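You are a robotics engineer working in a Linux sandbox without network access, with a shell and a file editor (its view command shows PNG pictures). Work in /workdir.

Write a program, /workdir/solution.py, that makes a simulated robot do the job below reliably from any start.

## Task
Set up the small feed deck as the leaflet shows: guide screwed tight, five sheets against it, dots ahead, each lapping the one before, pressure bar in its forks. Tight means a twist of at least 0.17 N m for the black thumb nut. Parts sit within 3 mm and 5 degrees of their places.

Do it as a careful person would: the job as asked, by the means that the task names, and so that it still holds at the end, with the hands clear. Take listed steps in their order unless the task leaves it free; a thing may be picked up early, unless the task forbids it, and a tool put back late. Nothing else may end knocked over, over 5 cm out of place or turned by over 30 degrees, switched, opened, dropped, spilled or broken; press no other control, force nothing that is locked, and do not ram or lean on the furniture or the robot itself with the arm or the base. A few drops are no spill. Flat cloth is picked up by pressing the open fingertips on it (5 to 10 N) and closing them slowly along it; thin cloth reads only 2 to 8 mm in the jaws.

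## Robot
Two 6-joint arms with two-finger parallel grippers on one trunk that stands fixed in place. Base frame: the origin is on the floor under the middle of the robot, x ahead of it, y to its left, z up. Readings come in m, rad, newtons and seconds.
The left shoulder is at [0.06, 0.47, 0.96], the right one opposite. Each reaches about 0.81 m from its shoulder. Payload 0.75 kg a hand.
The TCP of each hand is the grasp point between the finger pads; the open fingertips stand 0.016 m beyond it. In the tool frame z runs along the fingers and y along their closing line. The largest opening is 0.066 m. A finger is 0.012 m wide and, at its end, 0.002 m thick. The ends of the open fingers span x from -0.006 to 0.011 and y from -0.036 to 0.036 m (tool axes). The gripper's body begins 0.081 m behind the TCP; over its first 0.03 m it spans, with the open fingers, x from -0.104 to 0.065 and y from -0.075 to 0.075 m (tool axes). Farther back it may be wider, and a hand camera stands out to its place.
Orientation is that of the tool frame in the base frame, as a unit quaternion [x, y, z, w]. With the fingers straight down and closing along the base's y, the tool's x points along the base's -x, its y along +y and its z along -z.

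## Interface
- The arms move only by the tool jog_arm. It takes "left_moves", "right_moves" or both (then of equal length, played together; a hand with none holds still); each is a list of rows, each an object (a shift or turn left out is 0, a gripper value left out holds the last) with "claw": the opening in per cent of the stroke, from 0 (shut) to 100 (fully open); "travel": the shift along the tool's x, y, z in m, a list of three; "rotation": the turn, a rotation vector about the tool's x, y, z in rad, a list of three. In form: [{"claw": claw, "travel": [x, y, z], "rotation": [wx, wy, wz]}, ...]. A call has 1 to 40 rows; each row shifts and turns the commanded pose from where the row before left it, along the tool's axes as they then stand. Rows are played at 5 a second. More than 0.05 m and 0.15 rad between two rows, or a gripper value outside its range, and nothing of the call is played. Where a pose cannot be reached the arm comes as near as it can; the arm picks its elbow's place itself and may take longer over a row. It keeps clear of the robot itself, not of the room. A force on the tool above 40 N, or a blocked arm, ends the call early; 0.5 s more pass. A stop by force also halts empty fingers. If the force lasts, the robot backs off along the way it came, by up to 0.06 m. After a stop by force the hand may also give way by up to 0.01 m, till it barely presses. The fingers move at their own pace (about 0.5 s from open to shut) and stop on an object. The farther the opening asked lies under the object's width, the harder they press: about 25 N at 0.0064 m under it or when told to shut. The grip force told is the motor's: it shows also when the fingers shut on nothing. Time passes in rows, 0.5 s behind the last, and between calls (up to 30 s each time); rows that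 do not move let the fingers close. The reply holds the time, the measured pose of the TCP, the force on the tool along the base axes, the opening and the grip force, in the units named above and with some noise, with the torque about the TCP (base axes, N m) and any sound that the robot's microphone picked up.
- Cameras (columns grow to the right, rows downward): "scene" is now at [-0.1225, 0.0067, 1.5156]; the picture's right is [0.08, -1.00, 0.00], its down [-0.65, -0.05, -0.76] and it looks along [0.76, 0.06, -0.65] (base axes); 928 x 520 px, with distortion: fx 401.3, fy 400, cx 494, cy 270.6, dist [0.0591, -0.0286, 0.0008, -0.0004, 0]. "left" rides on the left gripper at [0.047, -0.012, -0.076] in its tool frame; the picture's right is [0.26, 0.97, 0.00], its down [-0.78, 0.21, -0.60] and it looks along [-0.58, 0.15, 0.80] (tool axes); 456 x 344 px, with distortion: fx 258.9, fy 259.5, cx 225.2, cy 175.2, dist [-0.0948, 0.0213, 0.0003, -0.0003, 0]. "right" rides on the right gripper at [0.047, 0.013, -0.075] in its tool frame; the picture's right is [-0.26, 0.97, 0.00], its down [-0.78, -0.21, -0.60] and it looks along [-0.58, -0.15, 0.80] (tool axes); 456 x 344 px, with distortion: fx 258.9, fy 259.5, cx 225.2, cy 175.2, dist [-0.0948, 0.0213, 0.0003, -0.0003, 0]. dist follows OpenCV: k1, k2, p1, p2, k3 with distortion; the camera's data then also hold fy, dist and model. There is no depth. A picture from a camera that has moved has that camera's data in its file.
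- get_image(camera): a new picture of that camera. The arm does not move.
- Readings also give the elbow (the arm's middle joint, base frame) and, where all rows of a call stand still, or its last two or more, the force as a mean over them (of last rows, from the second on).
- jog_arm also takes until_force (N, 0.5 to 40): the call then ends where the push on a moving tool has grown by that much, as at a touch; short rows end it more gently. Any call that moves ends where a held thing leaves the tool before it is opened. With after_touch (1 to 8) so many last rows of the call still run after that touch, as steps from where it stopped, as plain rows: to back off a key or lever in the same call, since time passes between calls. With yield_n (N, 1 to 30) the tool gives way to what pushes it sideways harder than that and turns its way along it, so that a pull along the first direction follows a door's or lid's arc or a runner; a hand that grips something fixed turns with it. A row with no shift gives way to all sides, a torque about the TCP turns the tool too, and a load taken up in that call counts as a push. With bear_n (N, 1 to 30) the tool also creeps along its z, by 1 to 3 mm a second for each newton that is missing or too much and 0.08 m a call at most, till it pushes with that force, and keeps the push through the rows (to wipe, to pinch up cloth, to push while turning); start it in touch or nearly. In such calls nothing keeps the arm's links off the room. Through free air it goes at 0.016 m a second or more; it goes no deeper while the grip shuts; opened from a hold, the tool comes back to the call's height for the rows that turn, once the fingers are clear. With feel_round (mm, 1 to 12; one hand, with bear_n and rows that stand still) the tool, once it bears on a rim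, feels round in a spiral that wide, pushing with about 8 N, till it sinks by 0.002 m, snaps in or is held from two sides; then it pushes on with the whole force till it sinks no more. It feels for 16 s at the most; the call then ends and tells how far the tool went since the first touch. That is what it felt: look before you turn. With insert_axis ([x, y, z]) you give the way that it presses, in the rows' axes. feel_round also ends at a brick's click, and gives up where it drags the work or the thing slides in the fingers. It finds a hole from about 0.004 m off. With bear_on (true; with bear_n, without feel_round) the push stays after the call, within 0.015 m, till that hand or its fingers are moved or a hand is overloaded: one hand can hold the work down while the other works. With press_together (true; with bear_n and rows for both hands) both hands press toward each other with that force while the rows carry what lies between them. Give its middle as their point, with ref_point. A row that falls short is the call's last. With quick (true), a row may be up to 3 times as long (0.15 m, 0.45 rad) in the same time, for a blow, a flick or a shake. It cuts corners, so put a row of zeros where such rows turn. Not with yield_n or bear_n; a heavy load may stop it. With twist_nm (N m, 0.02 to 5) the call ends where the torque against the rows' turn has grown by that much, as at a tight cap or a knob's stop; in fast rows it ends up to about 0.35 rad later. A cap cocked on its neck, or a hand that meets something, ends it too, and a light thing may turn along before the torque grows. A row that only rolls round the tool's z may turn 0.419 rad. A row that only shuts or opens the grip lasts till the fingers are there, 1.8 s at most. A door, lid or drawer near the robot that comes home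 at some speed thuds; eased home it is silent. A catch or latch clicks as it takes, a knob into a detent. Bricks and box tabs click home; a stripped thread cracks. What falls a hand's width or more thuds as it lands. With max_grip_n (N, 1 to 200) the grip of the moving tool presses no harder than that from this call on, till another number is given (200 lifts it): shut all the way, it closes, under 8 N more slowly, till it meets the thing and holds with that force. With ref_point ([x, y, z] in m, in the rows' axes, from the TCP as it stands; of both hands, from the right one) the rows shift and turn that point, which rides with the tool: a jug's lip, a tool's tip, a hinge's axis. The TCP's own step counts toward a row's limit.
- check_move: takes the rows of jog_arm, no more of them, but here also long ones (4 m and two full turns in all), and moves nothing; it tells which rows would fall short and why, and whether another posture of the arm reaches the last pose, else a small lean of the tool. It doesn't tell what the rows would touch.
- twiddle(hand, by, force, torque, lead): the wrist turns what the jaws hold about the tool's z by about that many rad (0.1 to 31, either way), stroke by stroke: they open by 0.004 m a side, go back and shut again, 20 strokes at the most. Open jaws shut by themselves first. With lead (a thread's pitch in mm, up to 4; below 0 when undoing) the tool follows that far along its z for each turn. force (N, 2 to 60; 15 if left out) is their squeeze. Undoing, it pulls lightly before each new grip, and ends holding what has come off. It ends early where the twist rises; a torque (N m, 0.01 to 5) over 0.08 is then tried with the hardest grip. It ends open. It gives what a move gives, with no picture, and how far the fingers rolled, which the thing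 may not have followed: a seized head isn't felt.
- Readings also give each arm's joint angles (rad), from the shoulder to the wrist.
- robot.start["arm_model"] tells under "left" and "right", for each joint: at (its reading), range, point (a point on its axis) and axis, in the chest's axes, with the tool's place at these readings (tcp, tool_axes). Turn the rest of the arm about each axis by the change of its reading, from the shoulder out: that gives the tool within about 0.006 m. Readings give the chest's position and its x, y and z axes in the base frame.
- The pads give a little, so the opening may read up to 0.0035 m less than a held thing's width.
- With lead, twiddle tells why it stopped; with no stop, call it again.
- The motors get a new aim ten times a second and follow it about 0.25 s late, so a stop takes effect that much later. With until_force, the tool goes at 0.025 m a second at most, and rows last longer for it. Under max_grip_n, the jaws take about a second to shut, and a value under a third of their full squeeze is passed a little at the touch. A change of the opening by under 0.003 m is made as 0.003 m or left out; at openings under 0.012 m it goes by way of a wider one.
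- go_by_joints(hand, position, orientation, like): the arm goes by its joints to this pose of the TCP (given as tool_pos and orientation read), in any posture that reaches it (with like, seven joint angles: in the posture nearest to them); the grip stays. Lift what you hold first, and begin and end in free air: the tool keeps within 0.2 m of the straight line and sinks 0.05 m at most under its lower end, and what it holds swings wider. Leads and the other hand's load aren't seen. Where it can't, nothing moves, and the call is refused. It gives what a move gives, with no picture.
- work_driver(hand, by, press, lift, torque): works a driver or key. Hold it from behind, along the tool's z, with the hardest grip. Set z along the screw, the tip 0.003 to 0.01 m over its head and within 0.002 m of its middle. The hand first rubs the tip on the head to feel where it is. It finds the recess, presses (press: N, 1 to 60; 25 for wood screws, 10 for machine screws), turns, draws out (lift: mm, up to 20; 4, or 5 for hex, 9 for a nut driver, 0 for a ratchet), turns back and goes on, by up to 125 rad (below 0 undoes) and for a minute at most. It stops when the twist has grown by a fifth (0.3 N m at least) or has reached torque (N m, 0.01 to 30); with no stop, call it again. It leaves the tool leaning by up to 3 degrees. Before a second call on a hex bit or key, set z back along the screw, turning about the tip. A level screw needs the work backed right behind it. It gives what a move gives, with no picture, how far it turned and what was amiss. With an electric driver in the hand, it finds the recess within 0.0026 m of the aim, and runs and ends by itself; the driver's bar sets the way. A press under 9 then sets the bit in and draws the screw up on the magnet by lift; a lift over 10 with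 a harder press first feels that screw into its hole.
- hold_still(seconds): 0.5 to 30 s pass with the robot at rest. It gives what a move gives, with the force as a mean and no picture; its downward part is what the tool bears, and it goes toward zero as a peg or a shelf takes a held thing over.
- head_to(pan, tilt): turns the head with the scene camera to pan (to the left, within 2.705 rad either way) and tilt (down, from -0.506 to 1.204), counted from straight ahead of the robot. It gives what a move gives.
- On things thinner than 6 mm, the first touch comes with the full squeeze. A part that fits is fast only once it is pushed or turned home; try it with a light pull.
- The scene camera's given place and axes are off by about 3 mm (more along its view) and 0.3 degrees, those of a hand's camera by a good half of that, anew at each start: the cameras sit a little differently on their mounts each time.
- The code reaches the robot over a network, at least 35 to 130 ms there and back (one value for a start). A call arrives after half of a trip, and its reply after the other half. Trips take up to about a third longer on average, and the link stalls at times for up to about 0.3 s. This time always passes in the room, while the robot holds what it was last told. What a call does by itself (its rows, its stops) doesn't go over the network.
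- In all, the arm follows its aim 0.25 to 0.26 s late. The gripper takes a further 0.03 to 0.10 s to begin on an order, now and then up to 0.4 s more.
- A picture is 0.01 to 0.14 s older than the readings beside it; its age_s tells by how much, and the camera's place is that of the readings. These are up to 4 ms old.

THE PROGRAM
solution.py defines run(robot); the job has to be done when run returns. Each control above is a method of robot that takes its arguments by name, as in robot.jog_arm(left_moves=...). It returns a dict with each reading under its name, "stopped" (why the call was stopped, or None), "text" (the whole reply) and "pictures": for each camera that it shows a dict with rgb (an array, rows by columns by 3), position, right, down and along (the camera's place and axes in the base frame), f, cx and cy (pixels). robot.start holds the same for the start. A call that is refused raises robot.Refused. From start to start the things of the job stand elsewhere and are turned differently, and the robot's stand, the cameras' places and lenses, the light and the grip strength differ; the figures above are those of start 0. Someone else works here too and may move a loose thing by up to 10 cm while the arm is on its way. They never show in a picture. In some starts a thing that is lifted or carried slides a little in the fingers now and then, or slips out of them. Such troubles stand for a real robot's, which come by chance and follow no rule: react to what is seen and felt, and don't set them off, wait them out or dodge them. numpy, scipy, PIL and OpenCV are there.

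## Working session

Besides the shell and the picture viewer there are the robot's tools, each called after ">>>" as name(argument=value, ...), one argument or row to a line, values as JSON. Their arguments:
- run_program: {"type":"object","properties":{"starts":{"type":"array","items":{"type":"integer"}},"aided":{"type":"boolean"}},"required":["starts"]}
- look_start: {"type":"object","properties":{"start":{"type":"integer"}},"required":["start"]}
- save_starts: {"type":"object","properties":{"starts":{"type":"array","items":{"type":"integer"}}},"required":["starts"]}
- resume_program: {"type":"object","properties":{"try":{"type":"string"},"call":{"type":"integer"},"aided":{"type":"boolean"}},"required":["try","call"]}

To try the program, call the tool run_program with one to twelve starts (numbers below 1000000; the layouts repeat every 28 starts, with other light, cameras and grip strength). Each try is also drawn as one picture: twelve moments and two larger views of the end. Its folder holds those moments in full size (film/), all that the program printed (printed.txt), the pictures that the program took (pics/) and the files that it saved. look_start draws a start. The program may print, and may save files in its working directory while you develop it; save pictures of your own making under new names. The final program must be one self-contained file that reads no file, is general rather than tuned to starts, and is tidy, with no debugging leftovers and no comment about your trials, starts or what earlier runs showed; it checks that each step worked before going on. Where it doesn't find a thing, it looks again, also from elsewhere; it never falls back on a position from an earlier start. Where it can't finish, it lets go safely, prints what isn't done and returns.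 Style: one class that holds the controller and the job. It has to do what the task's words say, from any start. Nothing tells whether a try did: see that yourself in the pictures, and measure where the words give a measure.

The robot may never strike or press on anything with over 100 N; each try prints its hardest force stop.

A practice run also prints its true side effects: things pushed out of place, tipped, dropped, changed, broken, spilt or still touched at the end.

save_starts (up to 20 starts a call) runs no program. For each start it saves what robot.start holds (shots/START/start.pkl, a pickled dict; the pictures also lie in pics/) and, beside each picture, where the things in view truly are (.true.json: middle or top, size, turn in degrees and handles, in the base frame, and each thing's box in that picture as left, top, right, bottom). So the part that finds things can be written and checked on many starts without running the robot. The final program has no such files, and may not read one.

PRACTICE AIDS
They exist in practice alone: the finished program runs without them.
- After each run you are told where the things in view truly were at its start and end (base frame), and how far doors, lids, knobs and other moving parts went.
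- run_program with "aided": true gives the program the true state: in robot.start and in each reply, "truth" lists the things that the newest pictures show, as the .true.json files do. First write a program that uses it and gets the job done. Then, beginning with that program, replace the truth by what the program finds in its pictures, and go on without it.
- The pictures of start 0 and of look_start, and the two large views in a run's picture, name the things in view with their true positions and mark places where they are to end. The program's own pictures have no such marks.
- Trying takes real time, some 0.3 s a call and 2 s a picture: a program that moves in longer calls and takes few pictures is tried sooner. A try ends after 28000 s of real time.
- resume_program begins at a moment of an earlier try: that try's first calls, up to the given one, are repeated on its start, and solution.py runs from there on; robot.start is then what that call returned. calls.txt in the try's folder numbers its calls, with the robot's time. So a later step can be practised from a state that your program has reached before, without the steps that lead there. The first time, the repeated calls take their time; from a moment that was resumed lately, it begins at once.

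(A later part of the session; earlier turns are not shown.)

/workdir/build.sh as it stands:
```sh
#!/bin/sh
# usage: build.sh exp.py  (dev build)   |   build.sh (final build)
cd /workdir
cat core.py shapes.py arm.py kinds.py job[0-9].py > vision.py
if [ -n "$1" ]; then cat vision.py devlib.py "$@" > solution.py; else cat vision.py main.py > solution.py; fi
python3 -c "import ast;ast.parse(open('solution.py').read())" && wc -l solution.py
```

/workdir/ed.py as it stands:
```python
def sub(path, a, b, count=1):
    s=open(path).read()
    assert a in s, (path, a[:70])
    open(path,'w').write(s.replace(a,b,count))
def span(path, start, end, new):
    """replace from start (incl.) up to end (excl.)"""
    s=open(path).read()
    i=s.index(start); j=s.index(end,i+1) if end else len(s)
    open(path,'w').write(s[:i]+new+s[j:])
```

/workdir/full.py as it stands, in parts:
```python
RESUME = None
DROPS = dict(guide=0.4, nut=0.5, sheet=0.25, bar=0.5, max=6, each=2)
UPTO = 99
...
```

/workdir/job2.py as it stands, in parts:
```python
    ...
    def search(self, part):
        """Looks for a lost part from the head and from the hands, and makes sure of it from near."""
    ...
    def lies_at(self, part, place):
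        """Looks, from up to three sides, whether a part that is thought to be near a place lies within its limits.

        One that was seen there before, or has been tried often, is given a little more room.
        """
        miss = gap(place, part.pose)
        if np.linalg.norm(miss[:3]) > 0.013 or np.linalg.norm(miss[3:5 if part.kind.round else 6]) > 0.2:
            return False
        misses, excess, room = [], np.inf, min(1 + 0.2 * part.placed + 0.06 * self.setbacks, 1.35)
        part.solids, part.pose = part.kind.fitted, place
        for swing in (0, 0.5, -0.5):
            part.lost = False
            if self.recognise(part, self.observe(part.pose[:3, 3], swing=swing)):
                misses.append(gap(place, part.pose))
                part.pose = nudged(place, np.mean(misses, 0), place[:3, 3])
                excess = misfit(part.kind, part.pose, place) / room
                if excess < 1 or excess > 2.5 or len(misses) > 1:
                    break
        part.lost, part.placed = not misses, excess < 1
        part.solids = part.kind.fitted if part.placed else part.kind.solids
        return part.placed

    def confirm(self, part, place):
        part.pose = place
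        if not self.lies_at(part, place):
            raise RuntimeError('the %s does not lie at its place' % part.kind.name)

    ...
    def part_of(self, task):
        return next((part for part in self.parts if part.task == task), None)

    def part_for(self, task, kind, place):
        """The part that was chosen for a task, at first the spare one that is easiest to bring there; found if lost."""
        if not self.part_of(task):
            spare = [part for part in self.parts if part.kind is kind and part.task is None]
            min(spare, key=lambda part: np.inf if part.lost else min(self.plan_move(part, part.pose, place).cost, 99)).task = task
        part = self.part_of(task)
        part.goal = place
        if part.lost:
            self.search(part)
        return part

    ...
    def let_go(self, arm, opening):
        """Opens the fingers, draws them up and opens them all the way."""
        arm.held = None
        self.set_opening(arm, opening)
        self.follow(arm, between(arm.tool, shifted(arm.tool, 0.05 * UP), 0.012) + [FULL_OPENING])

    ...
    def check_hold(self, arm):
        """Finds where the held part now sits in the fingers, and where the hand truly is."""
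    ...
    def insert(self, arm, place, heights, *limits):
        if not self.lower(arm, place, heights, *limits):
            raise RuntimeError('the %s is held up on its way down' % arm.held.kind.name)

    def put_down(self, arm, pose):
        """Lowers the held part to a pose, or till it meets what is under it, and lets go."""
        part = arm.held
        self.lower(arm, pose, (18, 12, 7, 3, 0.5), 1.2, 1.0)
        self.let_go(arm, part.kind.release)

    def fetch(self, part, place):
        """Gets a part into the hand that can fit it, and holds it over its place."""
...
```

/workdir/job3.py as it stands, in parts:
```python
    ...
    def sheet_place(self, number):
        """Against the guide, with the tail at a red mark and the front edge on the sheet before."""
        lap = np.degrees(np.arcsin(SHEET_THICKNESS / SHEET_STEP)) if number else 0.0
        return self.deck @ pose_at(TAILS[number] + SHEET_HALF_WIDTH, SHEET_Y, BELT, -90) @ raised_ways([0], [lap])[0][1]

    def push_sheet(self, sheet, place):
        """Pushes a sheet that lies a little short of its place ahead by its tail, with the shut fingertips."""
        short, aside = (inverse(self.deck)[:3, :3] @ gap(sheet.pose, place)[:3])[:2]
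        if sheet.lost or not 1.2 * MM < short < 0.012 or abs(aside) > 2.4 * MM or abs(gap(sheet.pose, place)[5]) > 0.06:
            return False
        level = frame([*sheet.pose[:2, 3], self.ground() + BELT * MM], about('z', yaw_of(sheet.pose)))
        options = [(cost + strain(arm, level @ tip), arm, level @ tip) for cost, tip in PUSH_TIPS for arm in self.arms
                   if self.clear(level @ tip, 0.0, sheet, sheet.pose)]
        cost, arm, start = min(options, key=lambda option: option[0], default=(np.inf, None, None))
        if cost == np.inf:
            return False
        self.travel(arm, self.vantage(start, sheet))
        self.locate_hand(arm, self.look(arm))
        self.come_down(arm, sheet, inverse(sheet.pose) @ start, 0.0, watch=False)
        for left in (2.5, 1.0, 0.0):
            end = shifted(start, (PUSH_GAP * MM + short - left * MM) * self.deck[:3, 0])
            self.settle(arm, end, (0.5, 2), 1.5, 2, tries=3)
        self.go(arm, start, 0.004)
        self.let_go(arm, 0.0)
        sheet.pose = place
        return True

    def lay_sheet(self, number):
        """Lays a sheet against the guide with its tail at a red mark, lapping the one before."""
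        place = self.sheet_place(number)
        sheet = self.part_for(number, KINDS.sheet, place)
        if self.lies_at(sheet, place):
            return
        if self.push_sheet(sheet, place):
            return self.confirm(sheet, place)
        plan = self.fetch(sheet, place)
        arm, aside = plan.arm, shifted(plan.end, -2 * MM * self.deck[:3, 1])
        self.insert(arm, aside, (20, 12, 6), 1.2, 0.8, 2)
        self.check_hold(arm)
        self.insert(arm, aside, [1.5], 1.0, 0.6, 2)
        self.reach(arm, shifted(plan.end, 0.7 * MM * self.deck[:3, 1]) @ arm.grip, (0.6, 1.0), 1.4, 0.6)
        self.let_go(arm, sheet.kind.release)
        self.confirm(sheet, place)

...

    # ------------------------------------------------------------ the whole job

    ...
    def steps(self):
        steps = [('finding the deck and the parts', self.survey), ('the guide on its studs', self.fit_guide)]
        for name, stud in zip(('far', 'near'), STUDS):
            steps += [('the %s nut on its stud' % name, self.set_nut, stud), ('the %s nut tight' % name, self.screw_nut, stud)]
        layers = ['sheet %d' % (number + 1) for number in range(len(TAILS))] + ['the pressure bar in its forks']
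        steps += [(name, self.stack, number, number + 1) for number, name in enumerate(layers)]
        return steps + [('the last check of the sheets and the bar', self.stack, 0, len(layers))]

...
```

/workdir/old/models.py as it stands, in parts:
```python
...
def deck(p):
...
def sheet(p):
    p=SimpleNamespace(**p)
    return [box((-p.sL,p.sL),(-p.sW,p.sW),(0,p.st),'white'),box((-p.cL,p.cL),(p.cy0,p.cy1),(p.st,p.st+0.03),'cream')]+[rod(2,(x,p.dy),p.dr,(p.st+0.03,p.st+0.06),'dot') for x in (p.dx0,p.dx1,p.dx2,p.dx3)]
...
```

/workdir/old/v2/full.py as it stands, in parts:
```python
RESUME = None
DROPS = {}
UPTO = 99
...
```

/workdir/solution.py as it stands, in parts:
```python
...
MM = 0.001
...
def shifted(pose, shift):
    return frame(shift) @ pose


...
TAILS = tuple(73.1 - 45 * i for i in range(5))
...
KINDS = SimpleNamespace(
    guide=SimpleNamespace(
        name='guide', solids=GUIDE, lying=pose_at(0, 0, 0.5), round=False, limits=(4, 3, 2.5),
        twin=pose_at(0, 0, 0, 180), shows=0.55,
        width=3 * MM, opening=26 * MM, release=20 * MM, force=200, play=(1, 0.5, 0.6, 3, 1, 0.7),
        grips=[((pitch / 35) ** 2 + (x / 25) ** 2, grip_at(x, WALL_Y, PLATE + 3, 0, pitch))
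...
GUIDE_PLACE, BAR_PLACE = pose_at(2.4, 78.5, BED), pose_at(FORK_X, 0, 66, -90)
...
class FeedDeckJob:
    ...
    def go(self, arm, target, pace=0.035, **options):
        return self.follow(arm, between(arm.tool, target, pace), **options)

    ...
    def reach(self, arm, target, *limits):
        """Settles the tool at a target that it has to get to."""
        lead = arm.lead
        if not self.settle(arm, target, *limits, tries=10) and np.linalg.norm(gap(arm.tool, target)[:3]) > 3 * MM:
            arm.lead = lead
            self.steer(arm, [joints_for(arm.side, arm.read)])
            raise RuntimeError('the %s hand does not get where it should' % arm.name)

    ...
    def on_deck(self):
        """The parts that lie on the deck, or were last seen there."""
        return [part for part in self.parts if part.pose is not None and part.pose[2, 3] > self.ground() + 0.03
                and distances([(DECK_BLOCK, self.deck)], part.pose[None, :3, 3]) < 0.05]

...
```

```bash
cd /workdir && python3 - <<'E'
from ed import *
sub('job2.py',"""        if part.lost:
            raise RuntimeError('the %s is out of sight' % part.kind.name)
""","")
sub('job2.py',"""        part.solids = part.kind.fitted if part.placed else part.kind.solids
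        return part.placed""","""        part.solids = part.kind.fitted if part.placed else part.kind.solids
        if part.lost:
            raise RuntimeError('the %s is not to be seen at its place' % part.kind.name)
        return part.placed""")
sub('job3.py',"if sheet.lost or not 1.2","if not 1.2")
sub('job3.py',"""        self.let_go(arm, 0.0)
        sheet.pose = place
""","""        self.let_go(arm, 0.0)
""")
span('job3.py','    def lay_sheet(','    # ------------------------------------------------------------ the whole job','''    def lay_sheet(self, sheet, place):
        """Lowers a sheet beside the guide, moves it up to the wall and lets go."""
        plan = self.fetch(sheet, place)
        arm, aside = plan.arm, shifted(plan.end, -2 * MM * self.deck[:3, 1])
        self.insert(arm, aside, (20, 12, 6), 1.2, 0.8, 2)
        self.check_hold(arm)
        self.insert(arm, aside, [1.5], 1.0, 0.6, 2)
        self.reach(arm, shifted(plan.end, 0.7 * MM * self.deck[:3, 1]) @ arm.grip, (0.6, 1.0), 1.4, 0.6)
        self.let_go(arm, sheet.kind.release)

    def fit_bar(self, bar, place):
        """Lowers the pressure bar into both forks."""
        plan = self.fetch(bar, place)
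        self.insert(plan.arm, plan.end, (26, 20), 0.8, 0.3)
        self.check_hold(plan.arm)
        self.insert(plan.arm, plan.end, (17, 14), 0.7, 0.3)
        self.insert(plan.arm, plan.end, (10, 6, 3, 1), 1.2, 0.5)
        self.let_go(plan.arm, bar.kind.release)

    def put_aside(self, part):
        """Takes a part off the deck, back to where it first lay."""
        if part.lost:
            self.search(part)
        plan = self.fetch(part, part.home)
        self.put_down(plan.arm, plan.end)
        part.pose = part.home

    def lay(self, layer):
        """Sees to it that a sheet, or on top of them the bar, lies at its place. What is in its way is taken off first."""
        kind, place = (KINDS.sheet, self.sheet_place(layer)) if layer < len(TAILS) else (KINDS.bar, self.deck @ BAR_PLACE)
        part = self.part_for(layer, kind, place)
        if self.lies_at(part, place):
            return
        for other in [other for above in range(len(TAILS), layer, -1) for other in self.on_deck() if other.task == above]:
            self.put_aside(other)
        if kind is KINDS.bar:
            self.fit_bar(part, place)
        elif not self.push_sheet(part, place):
            self.lay_sheet(part, place)
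        self.confirm(part, place)

    def stack(self, count, check=False):
        """Lays what is missing of so many layers; after a setback, or when asked to, it looks them all over again."""
        for layer in range(count):
            if not (self.part_of(layer) and self.part_of(layer).placed):
                self.lay(layer)
        for layer in range(count if check or self.setbacks else 0):
            self.lay(layer)

''')
sub('job3.py',"(name, self.stack, number, number + 1) for","(name, self.stack, number + 1) for")
sub('job3.py',"self.stack, 0, len(layers))]","self.stack, len(layers), True)]")
sub('full.py',"DROPS = dict(guide=0.4, nut=0.5, sheet=0.25, bar=0.5, max=6, each=2)","DROPS = {}")
E
./build.sh full.py && python3 -m pyflakes solution.py 2>&1 | head; sed -n '/def screw_nut/,/the sheets and/p' job3.py
```

```text
2009 solution.py
python3.13: No module named pyflakes
    def screw_nut(self, stud):
        """Runs a nut down stroke by stroke till it is snug, and then twists it tight with a fresh grip."""
        seat = self.on_thread(stud, THREAD)
        nut = self.part_for(stud, KINDS.nut, self.on_thread(stud, self.part_of(stud).turns))
        if np.linalg.norm(gap(nut.pose, seat)[:2]) > 8 * MM:
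            self.set_nut(stud)
        nut.pose = seat
        plan = self.plan_strokes(nut)
        if plan.cost == np.inf:
            raise RuntimeError('no hand can turn the nut')
        nut.pose = self.on_thread(stud, min(nut.turns, THREAD - 1))
        arm, grip = plan.arm, frame(axes=about('z', plan.first)) @ plan.grip
        self.travel(arm, self.vantage(nut.pose @ grip, nut))
        self.locate_hand(arm, self.look(arm))
        self.come_down(arm, nut, grip, nut.kind.release, watch=False)
        friction, twist, limit = [0.08], 0.0, max(nut.turns + 0.7, THREAD + 1.7)
        while twist < TIGHT or nut.turns < THREAD - 1:
            if nut.turns > limit:
                raise RuntimeError('the nut does not come tight')
            nut.pose = self.on_thread(stud, min(nut.turns, THREAD - 1))
            self.take_nut(nut, plan, plan.first)
            twist, idle = 0.0, self.stroke(nut, plan, 2 * np.pi, twist_nm=SNUG)
            if idle is None:
                self.take_nut(nut, plan, min(max(self.heading_on(nut, plan), plan.last + 0.7), plan.first))
                twist = (self.stroke(nut, plan, 0.5, 0.05) or 0.0) - np.median(friction)
            elif nut.turns < THREAD - 1:
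                friction.append(idle)
        self.let_go(arm, nut.kind.release)
        self.confirm(nut, seat)
        nut.pose, nut.landmark = seat, True

    # ------------------------------------------------------------ the sheets and the bar
```

>>> run_program(
  starts=[18,15,44,40,51,31,56,49],
  aided=true,
)

```text
start 18: the program ran to its end; ended at 1101 s after 591 calls; force stops 0; side effects: none; picture: runs/043_start18/film.png
truly, at the start (base frame, m): small feed deck middle [0.493, -0.145, 0.774], turned -90.0 degrees; aluminium guide middle [0.488, -0.34, 0.746], turned -90.0 degrees; small tag sheet middle [0.429, 0.045, 0.746], turned 2.0 degrees; small tag sheet middle [0.429, 0.129, 0.746], turned -1.0 degrees; small tag sheet middle [0.429, 0.213, 0.746], turned 1.0 degrees; small tag sheet middle [0.609, 0.103, 0.746], turned -2.0 degrees; small tag sheet middle [0.609, 0.187, 0.746], turned 1.0 degrees; pressure bar middle [0.556, -0.495, 0.758], turned 179.0 degrees; black thumb nut middle [0.533, -0.425, 0.743], turned 86.0 degrees; black thumb nut middle [0.605, -0.406, 0.743], turned -3.0 degrees; feed deck board middle [0.598, -0.145, 0.742], turned -90.0 degrees
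truly, at the end (base frame, m): small feed deck middle [0.493, -0.145, 0.774], turned -90.0 degrees; aluminium guide middle [0.496, -0.067, 0.782], turned -90.0 degrees; small tag sheet middle [0.594, -0.175, 0.778], turned -90.0 degrees; small tag sheet middle [0.548, -0.175, 0.78], turned -90.0 degrees; small tag sheet middle [0.503, -0.175, 0.78], turned -90.0 degrees; small tag sheet middle [0.413, -0.174, 0.78], turned -90.0 degrees; small tag sheet middle [0.458, -0.175, 0.78], turned -90.0 degrees; pressure bar middle [0.6, -0.145, 0.802], turned -90.0 degrees; black thumb nut middle [0.54, -0.055, 0.782], turned 120.0 degrees; black thumb nut middle [0.415, -0.055, 0.782], turned -31.0 degrees; folded red t-shirt middle [0.481, -0.675, 0.761], turned -89.0 degrees; folded red t-shirt middle [0.48, -0.683, 0.74], turned -91.0 degrees
Setback: the nut is not where it should be.
done [12] 
g. n. n. b. s. s. s. s. s.
calls 591 pictures 92 cpu 114 t 1101

start 15: the program ran to its end; ended at 1052 s after 491 calls; force stops 0; side effects: none; picture: runs/043_start15/film.png
truly, at the start (base frame, m): small feed deck middle [0.377, 0.05, 0.774], turned -90.0 degrees; aluminium guide middle [0.372, -0.145, 0.746], turned -90.0 degrees; small tag sheet middle [0.312, 0.24, 0.746], turned 2.0 degrees; small tag sheet middle [0.312, 0.324, 0.746], turned -1.0 degrees; small tag sheet middle [0.312, 0.408, 0.746], turned 1.0 degrees; small tag sheet middle [0.492, 0.298, 0.746], turned -2.0 degrees; small tag sheet middle [0.492, 0.382, 0.746], turned 1.0 degrees; pressure bar middle [0.402, -0.299, 0.758], turned 0.0 degrees; black thumb nut middle [0.455, -0.213, 0.743], turned -162.0 degrees; black thumb nut middle [0.213, -0.151, 0.743],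 turned 168.0 degrees; feed deck board middle [0.482, 0.05, 0.742], turned -90.0 degrees; feed deck leaflet middle [0.658, 0.05, 0.869], turned -90.0 degrees
truly, at the end (base frame, m): small feed deck middle [0.377, 0.05, 0.774], turned -90.0 degrees; aluminium guide middle [0.378, 0.128, 0.782], turned -90.0 degrees; small tag sheet middle [0.296, 0.02, 0.78], turned -90.0 degrees; small tag sheet middle [0.341, 0.021, 0.78], turned -90.0 degrees; small tag sheet middle [0.432, 0.02, 0.78], turned -90.0 degrees; small tag sheet middle [0.476, 0.02, 0.778], turned -90.0 degrees; small tag sheet middle [0.386, 0.02, 0.78], turned -90.0 degrees; pressure bar middle [0.483, 0.051, 0.802], turned -90.0 degrees; black thumb nut middle [0.423, 0.14, 0.782], turned -168.0 degrees; black thumb nut middle [0.298, 0.14, 0.782], turned -153.0 degrees; folded red t-shirt middle [0.381, -0.475, 0.761], turned -89.0 degrees; folded red t-shirt middle [0.38, -0.483, 0.74], turned -91.0 degrees
Setback: the turning of the nut was stopped: stopped in row 14 (left hand): the held thing left the tool; the commanded pose is now the measured one.
Setback: the nut is not where it should be.
Setback: the sheet slipped out of the fingers.
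done [12] 
g. n. n. b[-1,1,0] s. s. s. s[-1,1,0] s.
calls 491 pictures 93 cpu 113 t 1051

start 44: the program ran to its end; ended at 1025 s after 532 calls; force stops 0; side effects: none; picture: runs/043_start44/film.png
truly, at the start (base frame, m): small feed deck middle [0.493, 0.051, 0.774], turned -89.0 degrees; aluminium guide middle [0.493, -0.144, 0.746], turned -89.0 degrees; small tag sheet middle [0.423, 0.24, 0.746], turned 3.0 degrees; small tag sheet middle [0.421, 0.324, 0.746], turned 0.0 degrees; small tag sheet middle [0.419, 0.408, 0.746], turned 2.0 degrees; small tag sheet middle [0.602, 0.302, 0.746], turned -1.0 degrees; small tag sheet middle [0.6, 0.386, 0.746], turned 2.0 degrees; pressure bar middle [0.587, -0.296, 0.758], turned -4.0 degrees; black thumb nut middle [0.596, -0.227, 0.743], turned -91.0 degrees; black thumb nut middle [0.644, -0.208, 0.743], turned -27.0 degrees; feed deck board middle [0.598, 0.054, 0.742], turned -89.0 degrees
truly, at the end (base frame, m): small feed deck middle [0.492, 0.052, 0.774], turned -88.0 degrees; aluminium guide middle [0.492, 0.13, 0.782], turned -88.0 degrees; small tag sheet middle [0.548, 0.024, 0.78], turned -89.0 degrees; small tag sheet middle [0.503, 0.022, 0.78], turned -89.0 degrees; small tag sheet middle [0.457, 0.021, 0.78], turned -88.0 degrees; small tag sheet middle [0.593, 0.025, 0.778], turned -88.0 degrees; small tag sheet middle [0.413, 0.019, 0.78], turned -88.0 degrees; pressure bar middle [0.599, 0.053, 0.802], turned -88.0 degrees; black thumb nut middle [0.412, 0.14, 0.782], turned -42.0 degrees; black thumb nut middle [0.537, 0.143, 0.782], turned -25.0 degrees; folded red t-shirt middle [0.481, -0.475, 0.761], turned -89.0 degrees; folded red t-shirt middle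 [0.48, -0.483, 0.74], turned -91.0 degrees
Setback: the bar does not lie at its place.
done [12] 
g. n. n. b[0,-2,0] s. s. s. s. s.
calls 532 pictures 97 cpu 105 t 1024

start 40: the program ran to its end; ended at 1487 s after 983 calls; force stops 0; side effects: none; picture: runs/043_start40/film.png
truly, at the start (base frame, m): small feed deck middle [0.575, -0.1, 0.774], turned -89.0 degrees; aluminium guide middle [0.572, -0.295, 0.746], turned -89.0 degrees; small tag sheet middle [0.509, 0.089, 0.746], turned 3.0 degrees; small tag sheet middle [0.508, 0.173, 0.746], turned 0.0 degrees; small tag sheet middle [0.507, 0.257, 0.746], turned 2.0 degrees; small tag sheet middle [0.688, 0.149, 0.746], turned -1.0 degrees; small tag sheet middle [0.687, 0.233, 0.746], turned 2.0 degrees; pressure bar middle [0.604, -0.449, 0.758], turned 1.0 degrees; black thumb nut middle [0.426, -0.425, 0.743], turned -171.0 degrees; black thumb nut middle [0.556, -0.397, 0.743], turned -51.0 degrees; feed deck board middle [0.68, -0.099, 0.742], turned -89.0 degrees
truly, at the end (base frame, m): small feed deck middle [0.575, -0.1, 0.774], turned -89.0 degrees; aluminium guide middle [0.577, -0.022, 0.782], turned -89.0 degrees; small tag sheet middle [0.676, -0.129, 0.778], turned -89.0 degrees; small tag sheet middle [0.585, -0.13, 0.78], turned -89.0 degrees; small tag sheet middle [0.539, -0.13, 0.78], turned -89.0 degrees; small tag sheet middle [0.631, -0.13, 0.78], turned -90.0 degrees; small tag sheet middle [0.495, -0.131, 0.78], turned -90.0 degrees; pressure bar middle [0.681, -0.098, 0.802], turned -89.0 degrees; black thumb nut middle [0.496, -0.011, 0.782], turned -117.0 degrees; black thumb nut middle [0.621, -0.01, 0.782], turned -68.0 degrees; folded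 red t-shirt middle [0.531, -0.625, 0.761], turned -89.0 degrees; folded red t-shirt middle [0.53, -0.633, 0.74], turned -91.0 degrees
Setback: the right hand does not get where it should.
Setback: the sheet does not lie at its place.
done [12] 
g. n. n. b. s. s. s. s. s.
calls 983 pictures 109 cpu 135 t 1487

start 51: the program ran to its end; ended at 1038 s after 528 calls; force stops 0; side effects: none; picture: runs/043_start51/film.png
truly, at the start (base frame, m): small feed deck middle [0.527, -0.05, 0.774], turned -90.0 degrees; aluminium guide middle [0.522, -0.245, 0.746], turned -90.0 degrees; small tag sheet middle [0.462, 0.14, 0.746], turned 2.0 degrees; small tag sheet middle [0.462, 0.224, 0.746], turned -1.0 degrees; small tag sheet middle [0.462, 0.308, 0.746], turned 1.0 degrees; small tag sheet middle [0.642, 0.198, 0.746], turned -2.0 degrees; small tag sheet middle [0.642, 0.282, 0.746], turned 1.0 degrees; pressure bar middle [0.552, -0.399, 0.758], turned 0.0 degrees; black thumb nut middle [0.369, -0.262, 0.743], turned 38.0 degrees; black thumb nut middle [0.494, -0.328, 0.743], turned 108.0 degrees; feed deck board middle [0.632, -0.05, 0.742], turned -90.0 degrees
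truly, at the end (base frame, m): small feed deck middle [0.527, -0.05, 0.774], turned -90.0 degrees; aluminium guide middle [0.528, 0.029, 0.782], turned -89.0 degrees; small tag sheet middle [0.581, -0.079, 0.78], turned -90.0 degrees; small tag sheet middle [0.627, -0.078, 0.778], turned -90.0 degrees; small tag sheet middle [0.447, -0.08, 0.78], turned -90.0 degrees; small tag sheet middle [0.491, -0.079, 0.78], turned -90.0 degrees; small tag sheet middle [0.537, -0.079, 0.78], turned -89.0 degrees; pressure bar middle [0.634, -0.051, 0.802], turned -90.0 degrees; black thumb nut middle [0.449, 0.04, 0.782], turned 77.0 degrees; black thumb nut middle [0.574, 0.04, 0.782], turned 70.0 degrees; folded red t-shirt middle [0.531, -0.575, 0.761], turned -89.0 degrees; folded red t-shirt middle [0.53, -0.583, 0.74], turned -91.0 degrees
done [12] 
g. n. n. b. s[0,2,0] s. s. s. s.
calls 528 pictures 81 cpu 97 t 1038

start 31: the program ran to its end; ended at 1226 s after 663 calls; force stops 0; side effects: none; picture: runs/043_start31/film.png
truly, at the start (base frame, m): small feed deck middle [0.527, -0.15, 0.774], turned -90.0 degrees; aluminium guide middle [0.522, -0.345, 0.746], turned -90.0 degrees; small tag sheet middle [0.462, 0.04, 0.746], turned 2.0 degrees; small tag sheet middle [0.462, 0.124, 0.746], turned -1.0 degrees; small tag sheet middle [0.462, 0.208, 0.746], turned 1.0 degrees; small tag sheet middle [0.642, 0.098, 0.746], turned -2.0 degrees; small tag sheet middle [0.642, 0.182, 0.746], turned 1.0 degrees; pressure bar middle [0.552, -0.499, 0.758], turned 0.0 degrees; black thumb nut middle [0.604, -0.41, 0.743], turned 167.0 degrees; black thumb nut middle [0.645, -0.42, 0.743], turned 179.0 degrees; feed deck board middle [0.632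, -0.15, 0.742], turned -90.0 degrees; feed deck leaflet middle [0.808, -0.15, 0.869], turned -90.0 degrees
truly, at the end (base frame, m): small feed deck middle [0.527, -0.15, 0.774], turned -90.0 degrees; aluminium guide middle [0.529, -0.072, 0.782], turned -90.0 degrees; small tag sheet middle [0.581, -0.18, 0.78], turned -89.0 degrees; small tag sheet middle [0.626, -0.18, 0.778], turned -90.0 degrees; small tag sheet middle [0.538, -0.18, 0.78], turned -90.0 degrees; small tag sheet middle [0.446, -0.18, 0.78], turned -90.0 degrees; small tag sheet middle [0.491, -0.18, 0.78], turned -90.0 degrees; pressure bar middle [0.635, -0.148, 0.802], turned -90.0 degrees; black thumb nut middle [0.574, -0.06, 0.782], turned -174.0 degrees; black thumb nut middle [0.449, -0.06, 0.782], turned -99.0 degrees; folded red t-shirt middle [0.531, -0.675, 0.761], turned -89.0 degrees; folded red t-shirt middle [0.53, -0.683, 0.74], turned -91.0 degrees
Setback: the guide is held up on its way down.
Setback: the guide slipped out of the fingers.
Setback: the nut is no longer under the hand.
Setback: the bar slipped out of the fingers.
done [12] 
g. n. n. b[1,2,0] s. s. s. s. s.
calls 663 pictures 106 cpu 124 t 1226

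start 56: the program ran to its end; ended at 1219 s after 687 calls; force stops 0; side effects: none; picture: runs/043_start56/film.png
truly, at the start (base frame, m): small feed deck middle [0.544, -0.093, 0.774], turned -88.0 degrees; aluminium guide middle [0.544, -0.288, 0.746], turned -88.0 degrees; small tag sheet middle [0.474, 0.095, 0.746], turned 4.0 degrees; small tag sheet middle [0.472, 0.179, 0.746], turned 1.0 degrees; small tag sheet middle [0.47, 0.263, 0.746], turned 3.0 degrees; small tag sheet middle [0.653, 0.158, 0.746], turned 0.0 degrees; small tag sheet middle [0.65, 0.242, 0.746], turned 3.0 degrees; pressure bar middle [0.579, -0.441, 0.758], turned 2.0 degrees; black thumb nut middle [0.507, -0.355, 0.743], turned -110.0 degrees; black thumb nut middle [0.601, -0.376, 0.743], turned 112.0 degrees
truly, at the end (base frame, m): small feed deck middle [0.544, -0.093, 0.774], turned -88.0 degrees; aluminium guide middle [0.544, -0.014, 0.782], turned -88.0 degrees; small tag sheet middle [0.466, -0.125, 0.78], turned -88.0 degrees; small tag sheet middle [0.6, -0.121, 0.78], turned -88.0 degrees; small tag sheet middle [0.646, -0.119, 0.778], turned -88.0 degrees; small tag sheet middle [0.511, -0.124, 0.78], turned -88.0 degrees; small tag sheet middle [0.556, -0.122, 0.78], turned -88.0 degrees; pressure bar middle [0.652, -0.093, 0.802], turned -89.0 degrees; black thumb nut middle [0.464, -0.005, 0.782], turned -155.0 degrees; black thumb nut middle [0.589, -0.002, 0.782], turned 168.0 degrees; folded red t-shirt middle [0.531, -0.625, 0.761], turned -89.0 degrees; folded red t-shirt middle [0.53, -0.633, 0.74], turned -91.0 degrees
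Setback: the nut is not where it should be.
Setback: the bar does not lie at its place.
done [12] 
g. n. n. b[1,-3,0] s. s. s. s. s.
calls 687 pictures 104 cpu 121 t 1218

start 49: the program ran to its end; ended at 976 s after 460 calls; force stops 0; side effects: none; picture: runs/043_start49/film.png
truly, at the start (base frame, m): small feed deck middle [0.482, 0.057, 0.774], turned -91.0 degrees; aluminium guide middle [0.474, -0.138, 0.746], turned -91.0 degrees; small tag sheet middle [0.42, 0.248, 0.746], turned 1.0 degrees; small tag sheet middle [0.421, 0.332, 0.746], turned -2.0 degrees; small tag sheet middle [0.422, 0.416, 0.746], turned 0.0 degrees; small tag sheet middle [0.601, 0.303, 0.746], turned -3.0 degrees; small tag sheet middle [0.602, 0.387, 0.746], turned 0.0 degrees; pressure bar middle [0.501, -0.292, 0.758], turned -1.0 degrees; black thumb nut middle [0.638, -0.233, 0.743], turned -155.0 degrees; black thumb nut middle [0.379, -0.228, 0.743], turned -43.0 degrees; feed deck board middle [0.587, 0.056, 0.742], turned -91.0 degrees; feed deck leaflet middle [0.762, 0.053, 0.869], turned -91.0 degrees
truly, at the end (base frame, m): small feed deck middle [0.481, 0.057, 0.774], turned -91.0 degrees; aluminium guide middle [0.484, 0.136, 0.782], turned -91.0 degrees; small tag sheet middle [0.536, 0.027, 0.78], turned -91.0 degrees; small tag sheet middle [0.49, 0.028, 0.78], turned -91.0 degrees; small tag sheet middle [0.446, 0.029, 0.78], turned -91.0 degrees; small tag sheet middle [0.58, 0.026, 0.778], turned -91.0 degrees; small tag sheet middle [0.4, 0.029, 0.78], turned -91.0 degrees; pressure bar middle [0.589, 0.056, 0.803], turned -91.0 degrees; black thumb nut middle [0.405, 0.149, 0.782], turned -123.0 degrees; black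 thumb nut middle [0.53, 0.147, 0.782], turned -110.0 degrees; folded red t-shirt middle [0.481, -0.475, 0.761], turned -89.0 degrees; folded red t-shirt middle [0.48, -0.483, 0.74], turned -91.0 degrees
done [12] 
g. n. n. b. s. s. s. s. s.
calls 460 pictures 81 cpu 88 t 976
```

```bash
cd /workdir; mkdir -p old/v4 && cp core.py shapes.py arm.py kinds.py job?.py full.py devlib.py old/v4/; for s in 56 44 31; do echo "== $s"; n=$(grep -n "step 11 " runs/043_start$s/trace.txt | cut -d: -f1); m=$(grep -n "step 12 " runs/043_start$s/trace.txt | cut -d: -f1); sed -n "$n,${m}p" runs/043_start$s/trace.txt | grep -v "steer\|settle\|travel $\|free_hands\|fit DECK" | cut -c1-150 | awk '/  pic /{c++; if (c>2) next} /held .* err/{h++; if (h%5!=1) next} !/  pic /{c=0} {print}' | head -44; done
```

```text
== 56
#### step 11 the pressure bar in its forks
  [594-594] lies_at False bar [  25.71 -347.39   21.49   -0.     -0.01   -0.96] err [-1.4 -1.6  0.5  4.   0.   2.   0.8]
  [594-594] plan right cost 1.9 staged False grip [ 32.   0.   7.   0. 180.   0.] end [107.3    0.    66.    31.3  -31.3  -85.99]
      pic 77 right fit BAR share 0.73 n 295 step [ 0.4 -1.2 -1.5 -0.   0.   1. ]
      pic 77 right fit BAR share 0.73 n 294 step [ 0.4  3.9 -1.5  0.  -0.  -2. ]
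  [596-596] recognise True bar [  25.77 -348.53   20.96   -0.      0.46    0.03] err [-1.5 -0.4  1.   4.   0.5  2.   1.8]
      pic 78 right fit BAR share 0.64 n 167 step [-0.1 -0.  -0.4  0.  -0.2  0.1]
      pic 79 right fit BAR share 0.70 n 188 step [ 0.1 -0.1  0.1  0.  -0.  -0. ]
         held 603 bar err [-1.5 -0.8  2.   5.   1.5  2.   1.8] w 5.0 z 38
  [594-603] pick 
      pic 80 right fit BAR share 0.80 n 88 step [-0.5 -0.7 -0.2 -0.9 -0.1  0. ]
      pic 80 right fit BAR share 0.80 n 88 step [-0.5 -0.7 -0.3 -0.9 -0.1  0. ]
  [604-605] check_hold None held [102.06   2.58  95.34  30.19 -31.54 -85.38] w 5.0 F [-5.1, -4.9, 0.1]
         held 609 bar err [ -1.2   1.1   0.2  36.   40.7 -88.  -87.9] w 5.0 z 87
  [605-609] lower True held [108.26   0.55  86.82  31.93 -31.7  -85.59] w 5.0 F [-8.2, -7.7, 0.3]
      pic 81 right fit BAR share 0.76 n 88 step [ 0.  -0.  -0.1  0.1  0.   0. ]
      pic 81 right fit BAR share 0.76 n 88 step [ 0.   0.  -0.1  0.1  0.   0. ]
  [609-610] check_hold None held [108.76   1.33  86.92  32.14 -31.7  -85.61] w 5.0 F [-8.2, -7.7, 0.3]
  [610-614] lower True held [108.15   0.23  79.33  31.49 -31.37 -86.  ] w 5.0 F [7.6, 5.7, -3.6]
         held 615 bar err [ -1.8   0.7   0.2  36.   40.1 -88.  -88.2] w 5.0 z 76
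         held 620 bar err [ -1.2   0.6   0.5  36.   40.1 -89.  -88.7] w 5.0 z 68
  [614-620] lower True held [108.28   0.04  67.51  31.52 -31.39 -86.49] w 5.0 F [-10.1, -8.3, 1.2]
  [620-622] let_go 
      pic 82 right fit BAR share 0.46 n 213 step [1.9 2.2 0.6 1.6 0.1 1.8]
      pic 82 right fit BAR share 0.71 n 328 step [-0.   0.   2.1 -0.  -0.   2. ]
  [624-624] recognise True bar [115.83   2.58  68.05  -0.03  -0.04 -85.04] err [ -0.7  -1.1  -0.1  78.    0.  -84.  -83.3]
  [622-624] lies_at False bar [115.83   2.58  68.05  -0.03  -0.04 -85.04] err [ -0.7  -1.1  -0.1  78.    0.  -84.  -83.3]
Setback: the bar does not lie at its place.
      pic 84 right fit BAR share 0.44 n 197 step [ 3.   2.3 -0.   2.   0.1  1.6]
      pic 84 right fit BAR share 0.68 n 315 step [ 0.2  0.1  2.2 -0.  -0.   2.1]
  [629-629] recognise True bar [115.78   2.6   68.2   -0.02  -0.03 -84.92] err [ -0.6  -1.2  -0.2  78.    0.  -84.  -83.2]
  [627-629] lies_at False bar [115.78   2.6   68.2   -0.02  -0.03 -84.92] err [ -0.6  -1.2  -0.2  78.    0.  -84.  -83.2]
  [629-629] plan right cost 2.7 staged False grip [  30.3     0.      7.75   -0.   -160.     -0.  ] end [107.3    0.    66.    25.07 -25.07 -87.44]
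      pic 85 right fit BAR share 0.65 n 242 step [-0.1 -0.5 -0.4 -0.  -0.  -1. ]
      pic 85 right fit BAR share 0.65 n 242 step [-0.1 -0.5 -0.4 -0.  -0.  -1. ]
  [631-631] recognise True bar [115.67   2.06  67.82  -0.05  -0.06 -85.89] err [ -0.6  -0.6   0.2  78.    0.1 -84.  -84.1]
      pic 86 right fit BAR share 0.60 n 171 step [-0.4 -0.1  0.4 -0.2 -0.   0.2]
      pic 87 right fit BAR share 0.65 n 165 step [ 0.4  0.2 -0.1 -0.1 -0.  -0.1]
  [629-639] pick 
      pic 88 right fit BAR share 0.56 n 63 step [ 2.5  0.9 -6.4 -1.3 -0.1  0.5]
      pic 88 right fit BAR share 0.67 n 82 step [  4.7   2.5 -11.1   1.4   0.    0.8]
  [640-641] check_hold None held [106.73   4.3   88.85  23.86 -25.78 -86.08] w 7.1 F [13.3, 7.4, -4.2]
         held 644 bar err [ -2.9  -0.8   6.1  72.   32.5 -89.  -88.1] w 7.1 z 95
  [642-646] lower True held [106.23   1.06  87.41  25.52 -25.13 -87.56] w 7.1 F [-5.2, -2.4, 0.7]
== 44
#### step 11 the pressure bar in its forks
  [432-432] lies_at False bar [  86.87 -349.68   21.49    0.      0.02   -5.58] err [-2.5 -1.1  0.5  6.   0.  -3.  -3.8]
  [432-432] plan right cost 6.7 staged True grip [ 32.73   0.     8.32   0.   170.     0.  ] end [ -40.   -290.     22.      0.     -2.52    0.  ]
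      pic 68 right fit BAR share 0.79 n 309 step [-0.2 -0.2 -2.9 -0.  -0.8  0.8]
      pic 68 right fit BAR share 0.79 n 310 step [ 1.4  3.1 -2.9 -0.  -0.8 -2.2]
  [435-435] recognise True bar [  86.62 -349.86   18.63   -0.03   -0.81   -4.77] err [-2.2 -0.9  3.4  6.   0.8 -3.  -3. ]
      pic 69 right fit BAR share 0.74 n 196 step [-0.1  0.1  0.6  0.   0.1  0.1]
      pic 70 right fit BAR share 0.75 n 211 step [ 0.3  0.3  0.6  0.   0.  -0. ]
         held 443 bar err [-2.4 -0.9  1.4  8.   0.4 -4.  -3.5] w 7.0 z 36
  [432-443] pick 
      pic 71 right fit BAR share 0.64 n 89 step [-0.9  0.2 -0.5 -0.   0.3  0.7]
      pic 71 right fit BAR share 0.65 n 90 step [-1.   0.2 -0.5 -0.1  0.3  0.8]
  [444-445] check_hold None held [ -39.64 -287.13   55.55    0.37   -2.76    0.57] w 7.0 F [7.7, 4.2, -4.1]
         held 449 bar err [-1.7 -0.7  1.8  8.   3.4  1.   2. ] w 7.0 z 29
  [445-453] lower True held [ -40.01 -289.94   22.82   -0.11   -2.43   -0.1 ] w 7.0 F [-2.7, -2.0, -0.9]
  [453-455] let_go 
  [455-455] plan right cost 2.6 staged False grip [  29.46    0.      7.47   -0.   -152.     -0.  ] end [107.3    0.    66.    31.3  -31.3  -85.99]
      pic 72 right fit BAR share 0.30 n 128 step [-0.3 -3.9  1.6 -0.1  3.6  0.7]
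      pic 72 right fit BAR share 0.55 n 238 step [-1.2  0.2 -1.4 -0.   2.9  1.4]
  [457-457] recognise True bar [ -39.58 -301.35   21.1     0.      0.25   -1.74] err [-0.6  0.4  0.9 19.   0.3  2.   0. ]
  [455-457] pick 
  [457-457] plan right cost 2.6 staged False grip [  29.46    0.      7.47   -0.   -152.     -0.  ] end [107.3    0.    66.    31.3  -31.3  -85.99]
      pic 73 right fit BAR share 0.53 n 218 step [-0.1  0.2  0.5 -0.   0.9 -0. ]
      pic 73 right fit BAR share 0.53 n 221 step [-2.   0.2  0.5  0.   0.9 -0. ]
  [459-459] recognise True bar [ -39.54 -301.18   21.45    0.      0.18   -1.71] err [-0.7  0.2  0.6 19.   0.2  2.   0. ]
      pic 74 right fit BAR share 0.49 n 179 step [ 0.1 -0.5 -0.1 -0.   0.1 -0.1]
      pic 75 right fit BAR share 0.46 n 154 step [-0.   0.6 -0.1 -0.   0.4  0.3]
         held 472 bar err [-1.1  0.9  0.2 17.   1.7  0.   0.1] w 7.0 z 39
  [457-472] pick 
      pic 76 right fit BAR share 0.77 n 120 step [ 2.4  0.4 -1.8  0.2  0.  -0. ]
      pic 76 right fit BAR share 0.54 n 94 step [ 5.2  2.5 -6.9 -3.3 -0.1 -1.8]
  [473-474] check_hold None held [105.05   4.51  97.89  30.83 -30.8  -85.94] w 7.0 F [-2.0, -1.9, 1.2]
         held 478 bar err [ -1.   -0.4   0.9  58.   40.4 -89.  -88.3] w 7.0 z 88
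  [474-478] lower True held [109.1    0.04  88.09  32.08 -31.22 -86.15] w 7.0 F [-7.6, -6.5, 1.6]
      pic 77 right fit BAR share 0.72 n 110 step [ 0.1  0.1 -0.2 -0.1 -0.   0. ]
      pic 77 right fit BAR share 0.49 n 83 step [ 2.   1.9 -3.5 -3.1 -0.1 -1.6]
  [478-479] check_hold None held [109.99   0.44  88.43  31.96 -31.28 -86.11] w 7.0 F [-7.6, -6.5, 1.6]
  [479-483] lower True held [107.49  -0.34  77.09  31.13 -31.57 -85.59] w 7.0 F [-3.9, -5.1, -0.1]
         held 484 bar err [ -1.   -0.5   0.9  58.   39.9 -89.  -88.5] w 7.0 z 76
         held 489 bar err [ -1.5  -0.5   0.7  58.   40.1 -89.  -88.8] w 7.0 z 66
  [483-490] lower True held [107.86  -1.26  66.16  31.33 -31.13 -86.35] w 7.0 F [-1.8, -3.5, -1.5]
  [490-492] let_go 
      pic 78 right fit BAR share 0.76 n 368 step [ 1.7 -0.1 -0.2  1.   0.   1.6]
      pic 78 right fit BAR share 0.76 n 368 step [ 1.7 -0.1 -0.2  1.   0.   1.6]
== 31
#### step 11 the pressure bar in its forks
  [580-580] lies_at False bar [  24.89 -347.64   21.51    0.      0.01   -0.32] err [ 0.3 -1.4  0.5  4.   0.   0.  -0.3]
  [580-580] plan right cost 0.3 staged False grip [  31.21    0.      7.63   -0.   -170.     -0.  ] end [107.3    0.    66.    12.56 -12.56 -89.36]
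      pic 80 right fit BAR share 0.74 n 312 step [ 0.5 -2.4 -0.5 -0.  -0.4  0.4]
      pic 80 right fit BAR share 0.74 n 314 step [ 0.5 -0.7 -0.5 -0.  -0.4  0.4]
  [582-582] recognise True bar [  25.33 -350.11   21.38    0.     -0.08    0.07] err [-0.2  1.1  0.6  4.   0.1  0.   0. ]
      pic 81 right fit BAR share 0.66 n 188 step [-0.2  0.3  0.5  0.  -0.2  0. ]
      pic 82 right fit BAR share 0.62 n 186 step [-0.3 -0.1 -0.7 -0.   0.1  0. ]
         held 590 bar err [ 0.7  0.5  0.1  4.   0.5  0.  -0. ] w 7.0 z 40
  [580-590] pick 
   [591] jog_arm stopped: stopped in row 4 (right hand): the held thing left the tool; the commanded pose is now the measured one
  [590-591] travel raised the bar slipped out of the fingers
Setback: the bar slipped out of the fingers.
      pic 84 scene fit BAR share 0.71 n 465 step [ 1.3 -3.8 -0.   0.   1.2 -0.7]
      pic 84 scene fit BAR share 0.41 n 188 step [-4.1  2.2 -1.2 -0.   0.  -0.8]
  [601-601] recognise True bar [  20.43 -351.13   21.49   -0.     -0.06   -1.1 ] err [-0.3  1.1  0.5 29.   0.1 -1.  -1.1]
  [597-601] search None bar [  20.43 -351.13   21.49   -0.     -0.06   -1.1 ] err [-0.3  1.1  0.5 29.   0.1 -1.  -1.1]
  [601-601] lies_at False bar [  20.43 -351.13   21.49   -0.     -0.06   -1.1 ] err [-0.3  1.1  0.5 29.   0.1 -1.  -1.1]
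  [601-601] plan right cost 0.3 staged False grip [  31.21    0.      7.63   -0.   -170.     -0.  ] end [107.3    0.    66.    12.56 -12.56 -89.36]
      pic 86 right fit BAR share 0.70 n 288 step [ 0.3 -0.2 -0.7 -0.  -0.2  0.1]
      pic 86 right fit BAR share 0.70 n 288 step [ 0.3 -0.2 -0.7 -0.  -0.2  0.1]
  [603-603] recognise True bar [  20.61 -351.31   21.24    0.      0.08   -1.04] err [-0.4  1.3  0.8 29.   0.1 -1.  -1.1]
      pic 87 right fit BAR share 0.68 n 209 step [-0.1 -0.1  0.5 -0.  -0.3 -0. ]
      pic 88 right fit BAR share 0.71 n 212 step [ 0.   0.6  0.  -0.  -0.1 -0. ]
  [601-613] pick 
      pic 89 right fit BAR share 0.84 n 108 step [ 0.7 -0.9 -1.5  0.1  0.   0.2]
      pic 89 right fit BAR share 0.84 n 108 step [ 0.7 -0.9 -1.6  0.2  0.   0.2]
  [614-615] check_hold None held [104.74   1.76  98.84  12.62 -12.27 -89.25] w 7.0 F [-1.3, -0.3, 0.6]
         held 617 bar err [ -1.9   1.1   1.6  13.   16.4 -90.  -89.7] w 7.0 z 89
  [615-619] lower True held [105.83   0.91  83.43  12.8  -12.61 -89.05] w 7.0 F [8.9, 5.5, -1.5]
      pic 90 right fit BAR share 0.75 n 96 step [-0.3 -0.   0.1 -0.1 -0.   0.1]
      pic 90 right fit BAR share 0.75 n 96 step [-0.3 -0.   0.1 -0.1 -0.   0.1]
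  [619-620] check_hold None held [104.27   0.45  82.32  12.74 -12.59 -88.87] w 7.0 F [8.9, 5.5, -1.5]
         held 623 bar err [ -1.5  -0.    1.1  13.   16.7 -90.  -89.9] w 7.0 z 83
  [620-624] lower True held [105.03  -0.36  77.39  12.46 -12.13 -89.19] w 7.0 F [-7.9, -3.9, -0.5]
         held 628 bar err [ -1.    0.3   0.7  14.   16.1 -90.  -90. ] w 7.0 z 68
  [624-630] lower True held [109.17   1.06  70.44  12.98 -12.35 -89.42] w 7.0 F [-5.0, -2.6, -2.9]
  [630-632] let_go 
      pic 91 right fit BAR share 0.57 n 169 step [2.3 2.1 0.1 1.  0.  0.9]
      pic 91 right fit BAR share 0.58 n 172 step [-0.3 -0.4  0.3  1.   0.   0.9]
  [634-634] recognise True bar [109.56   2.08  66.11   0.78   0.8  -89.09] err [ -1.6  -0.   -0.1  15.    1.  -90.  -89.1]
  [632-634] lies_at True bar [109.56   2.08  66.11   0.78   0.8  -89.09] err [ -1.6  -0.   -0.1  15.    1.  -90.  -89.1]
      pic 92 right fit SHEET share 1.00 n 139 step [-1.3 -0.8  0.4 -0.3  1.1 -0.1]
      pic 92 right fit SHEET share 1.00 n 139 step [ 1.1 -0.8  0.5 -0.4  1.1 -0.2]
```

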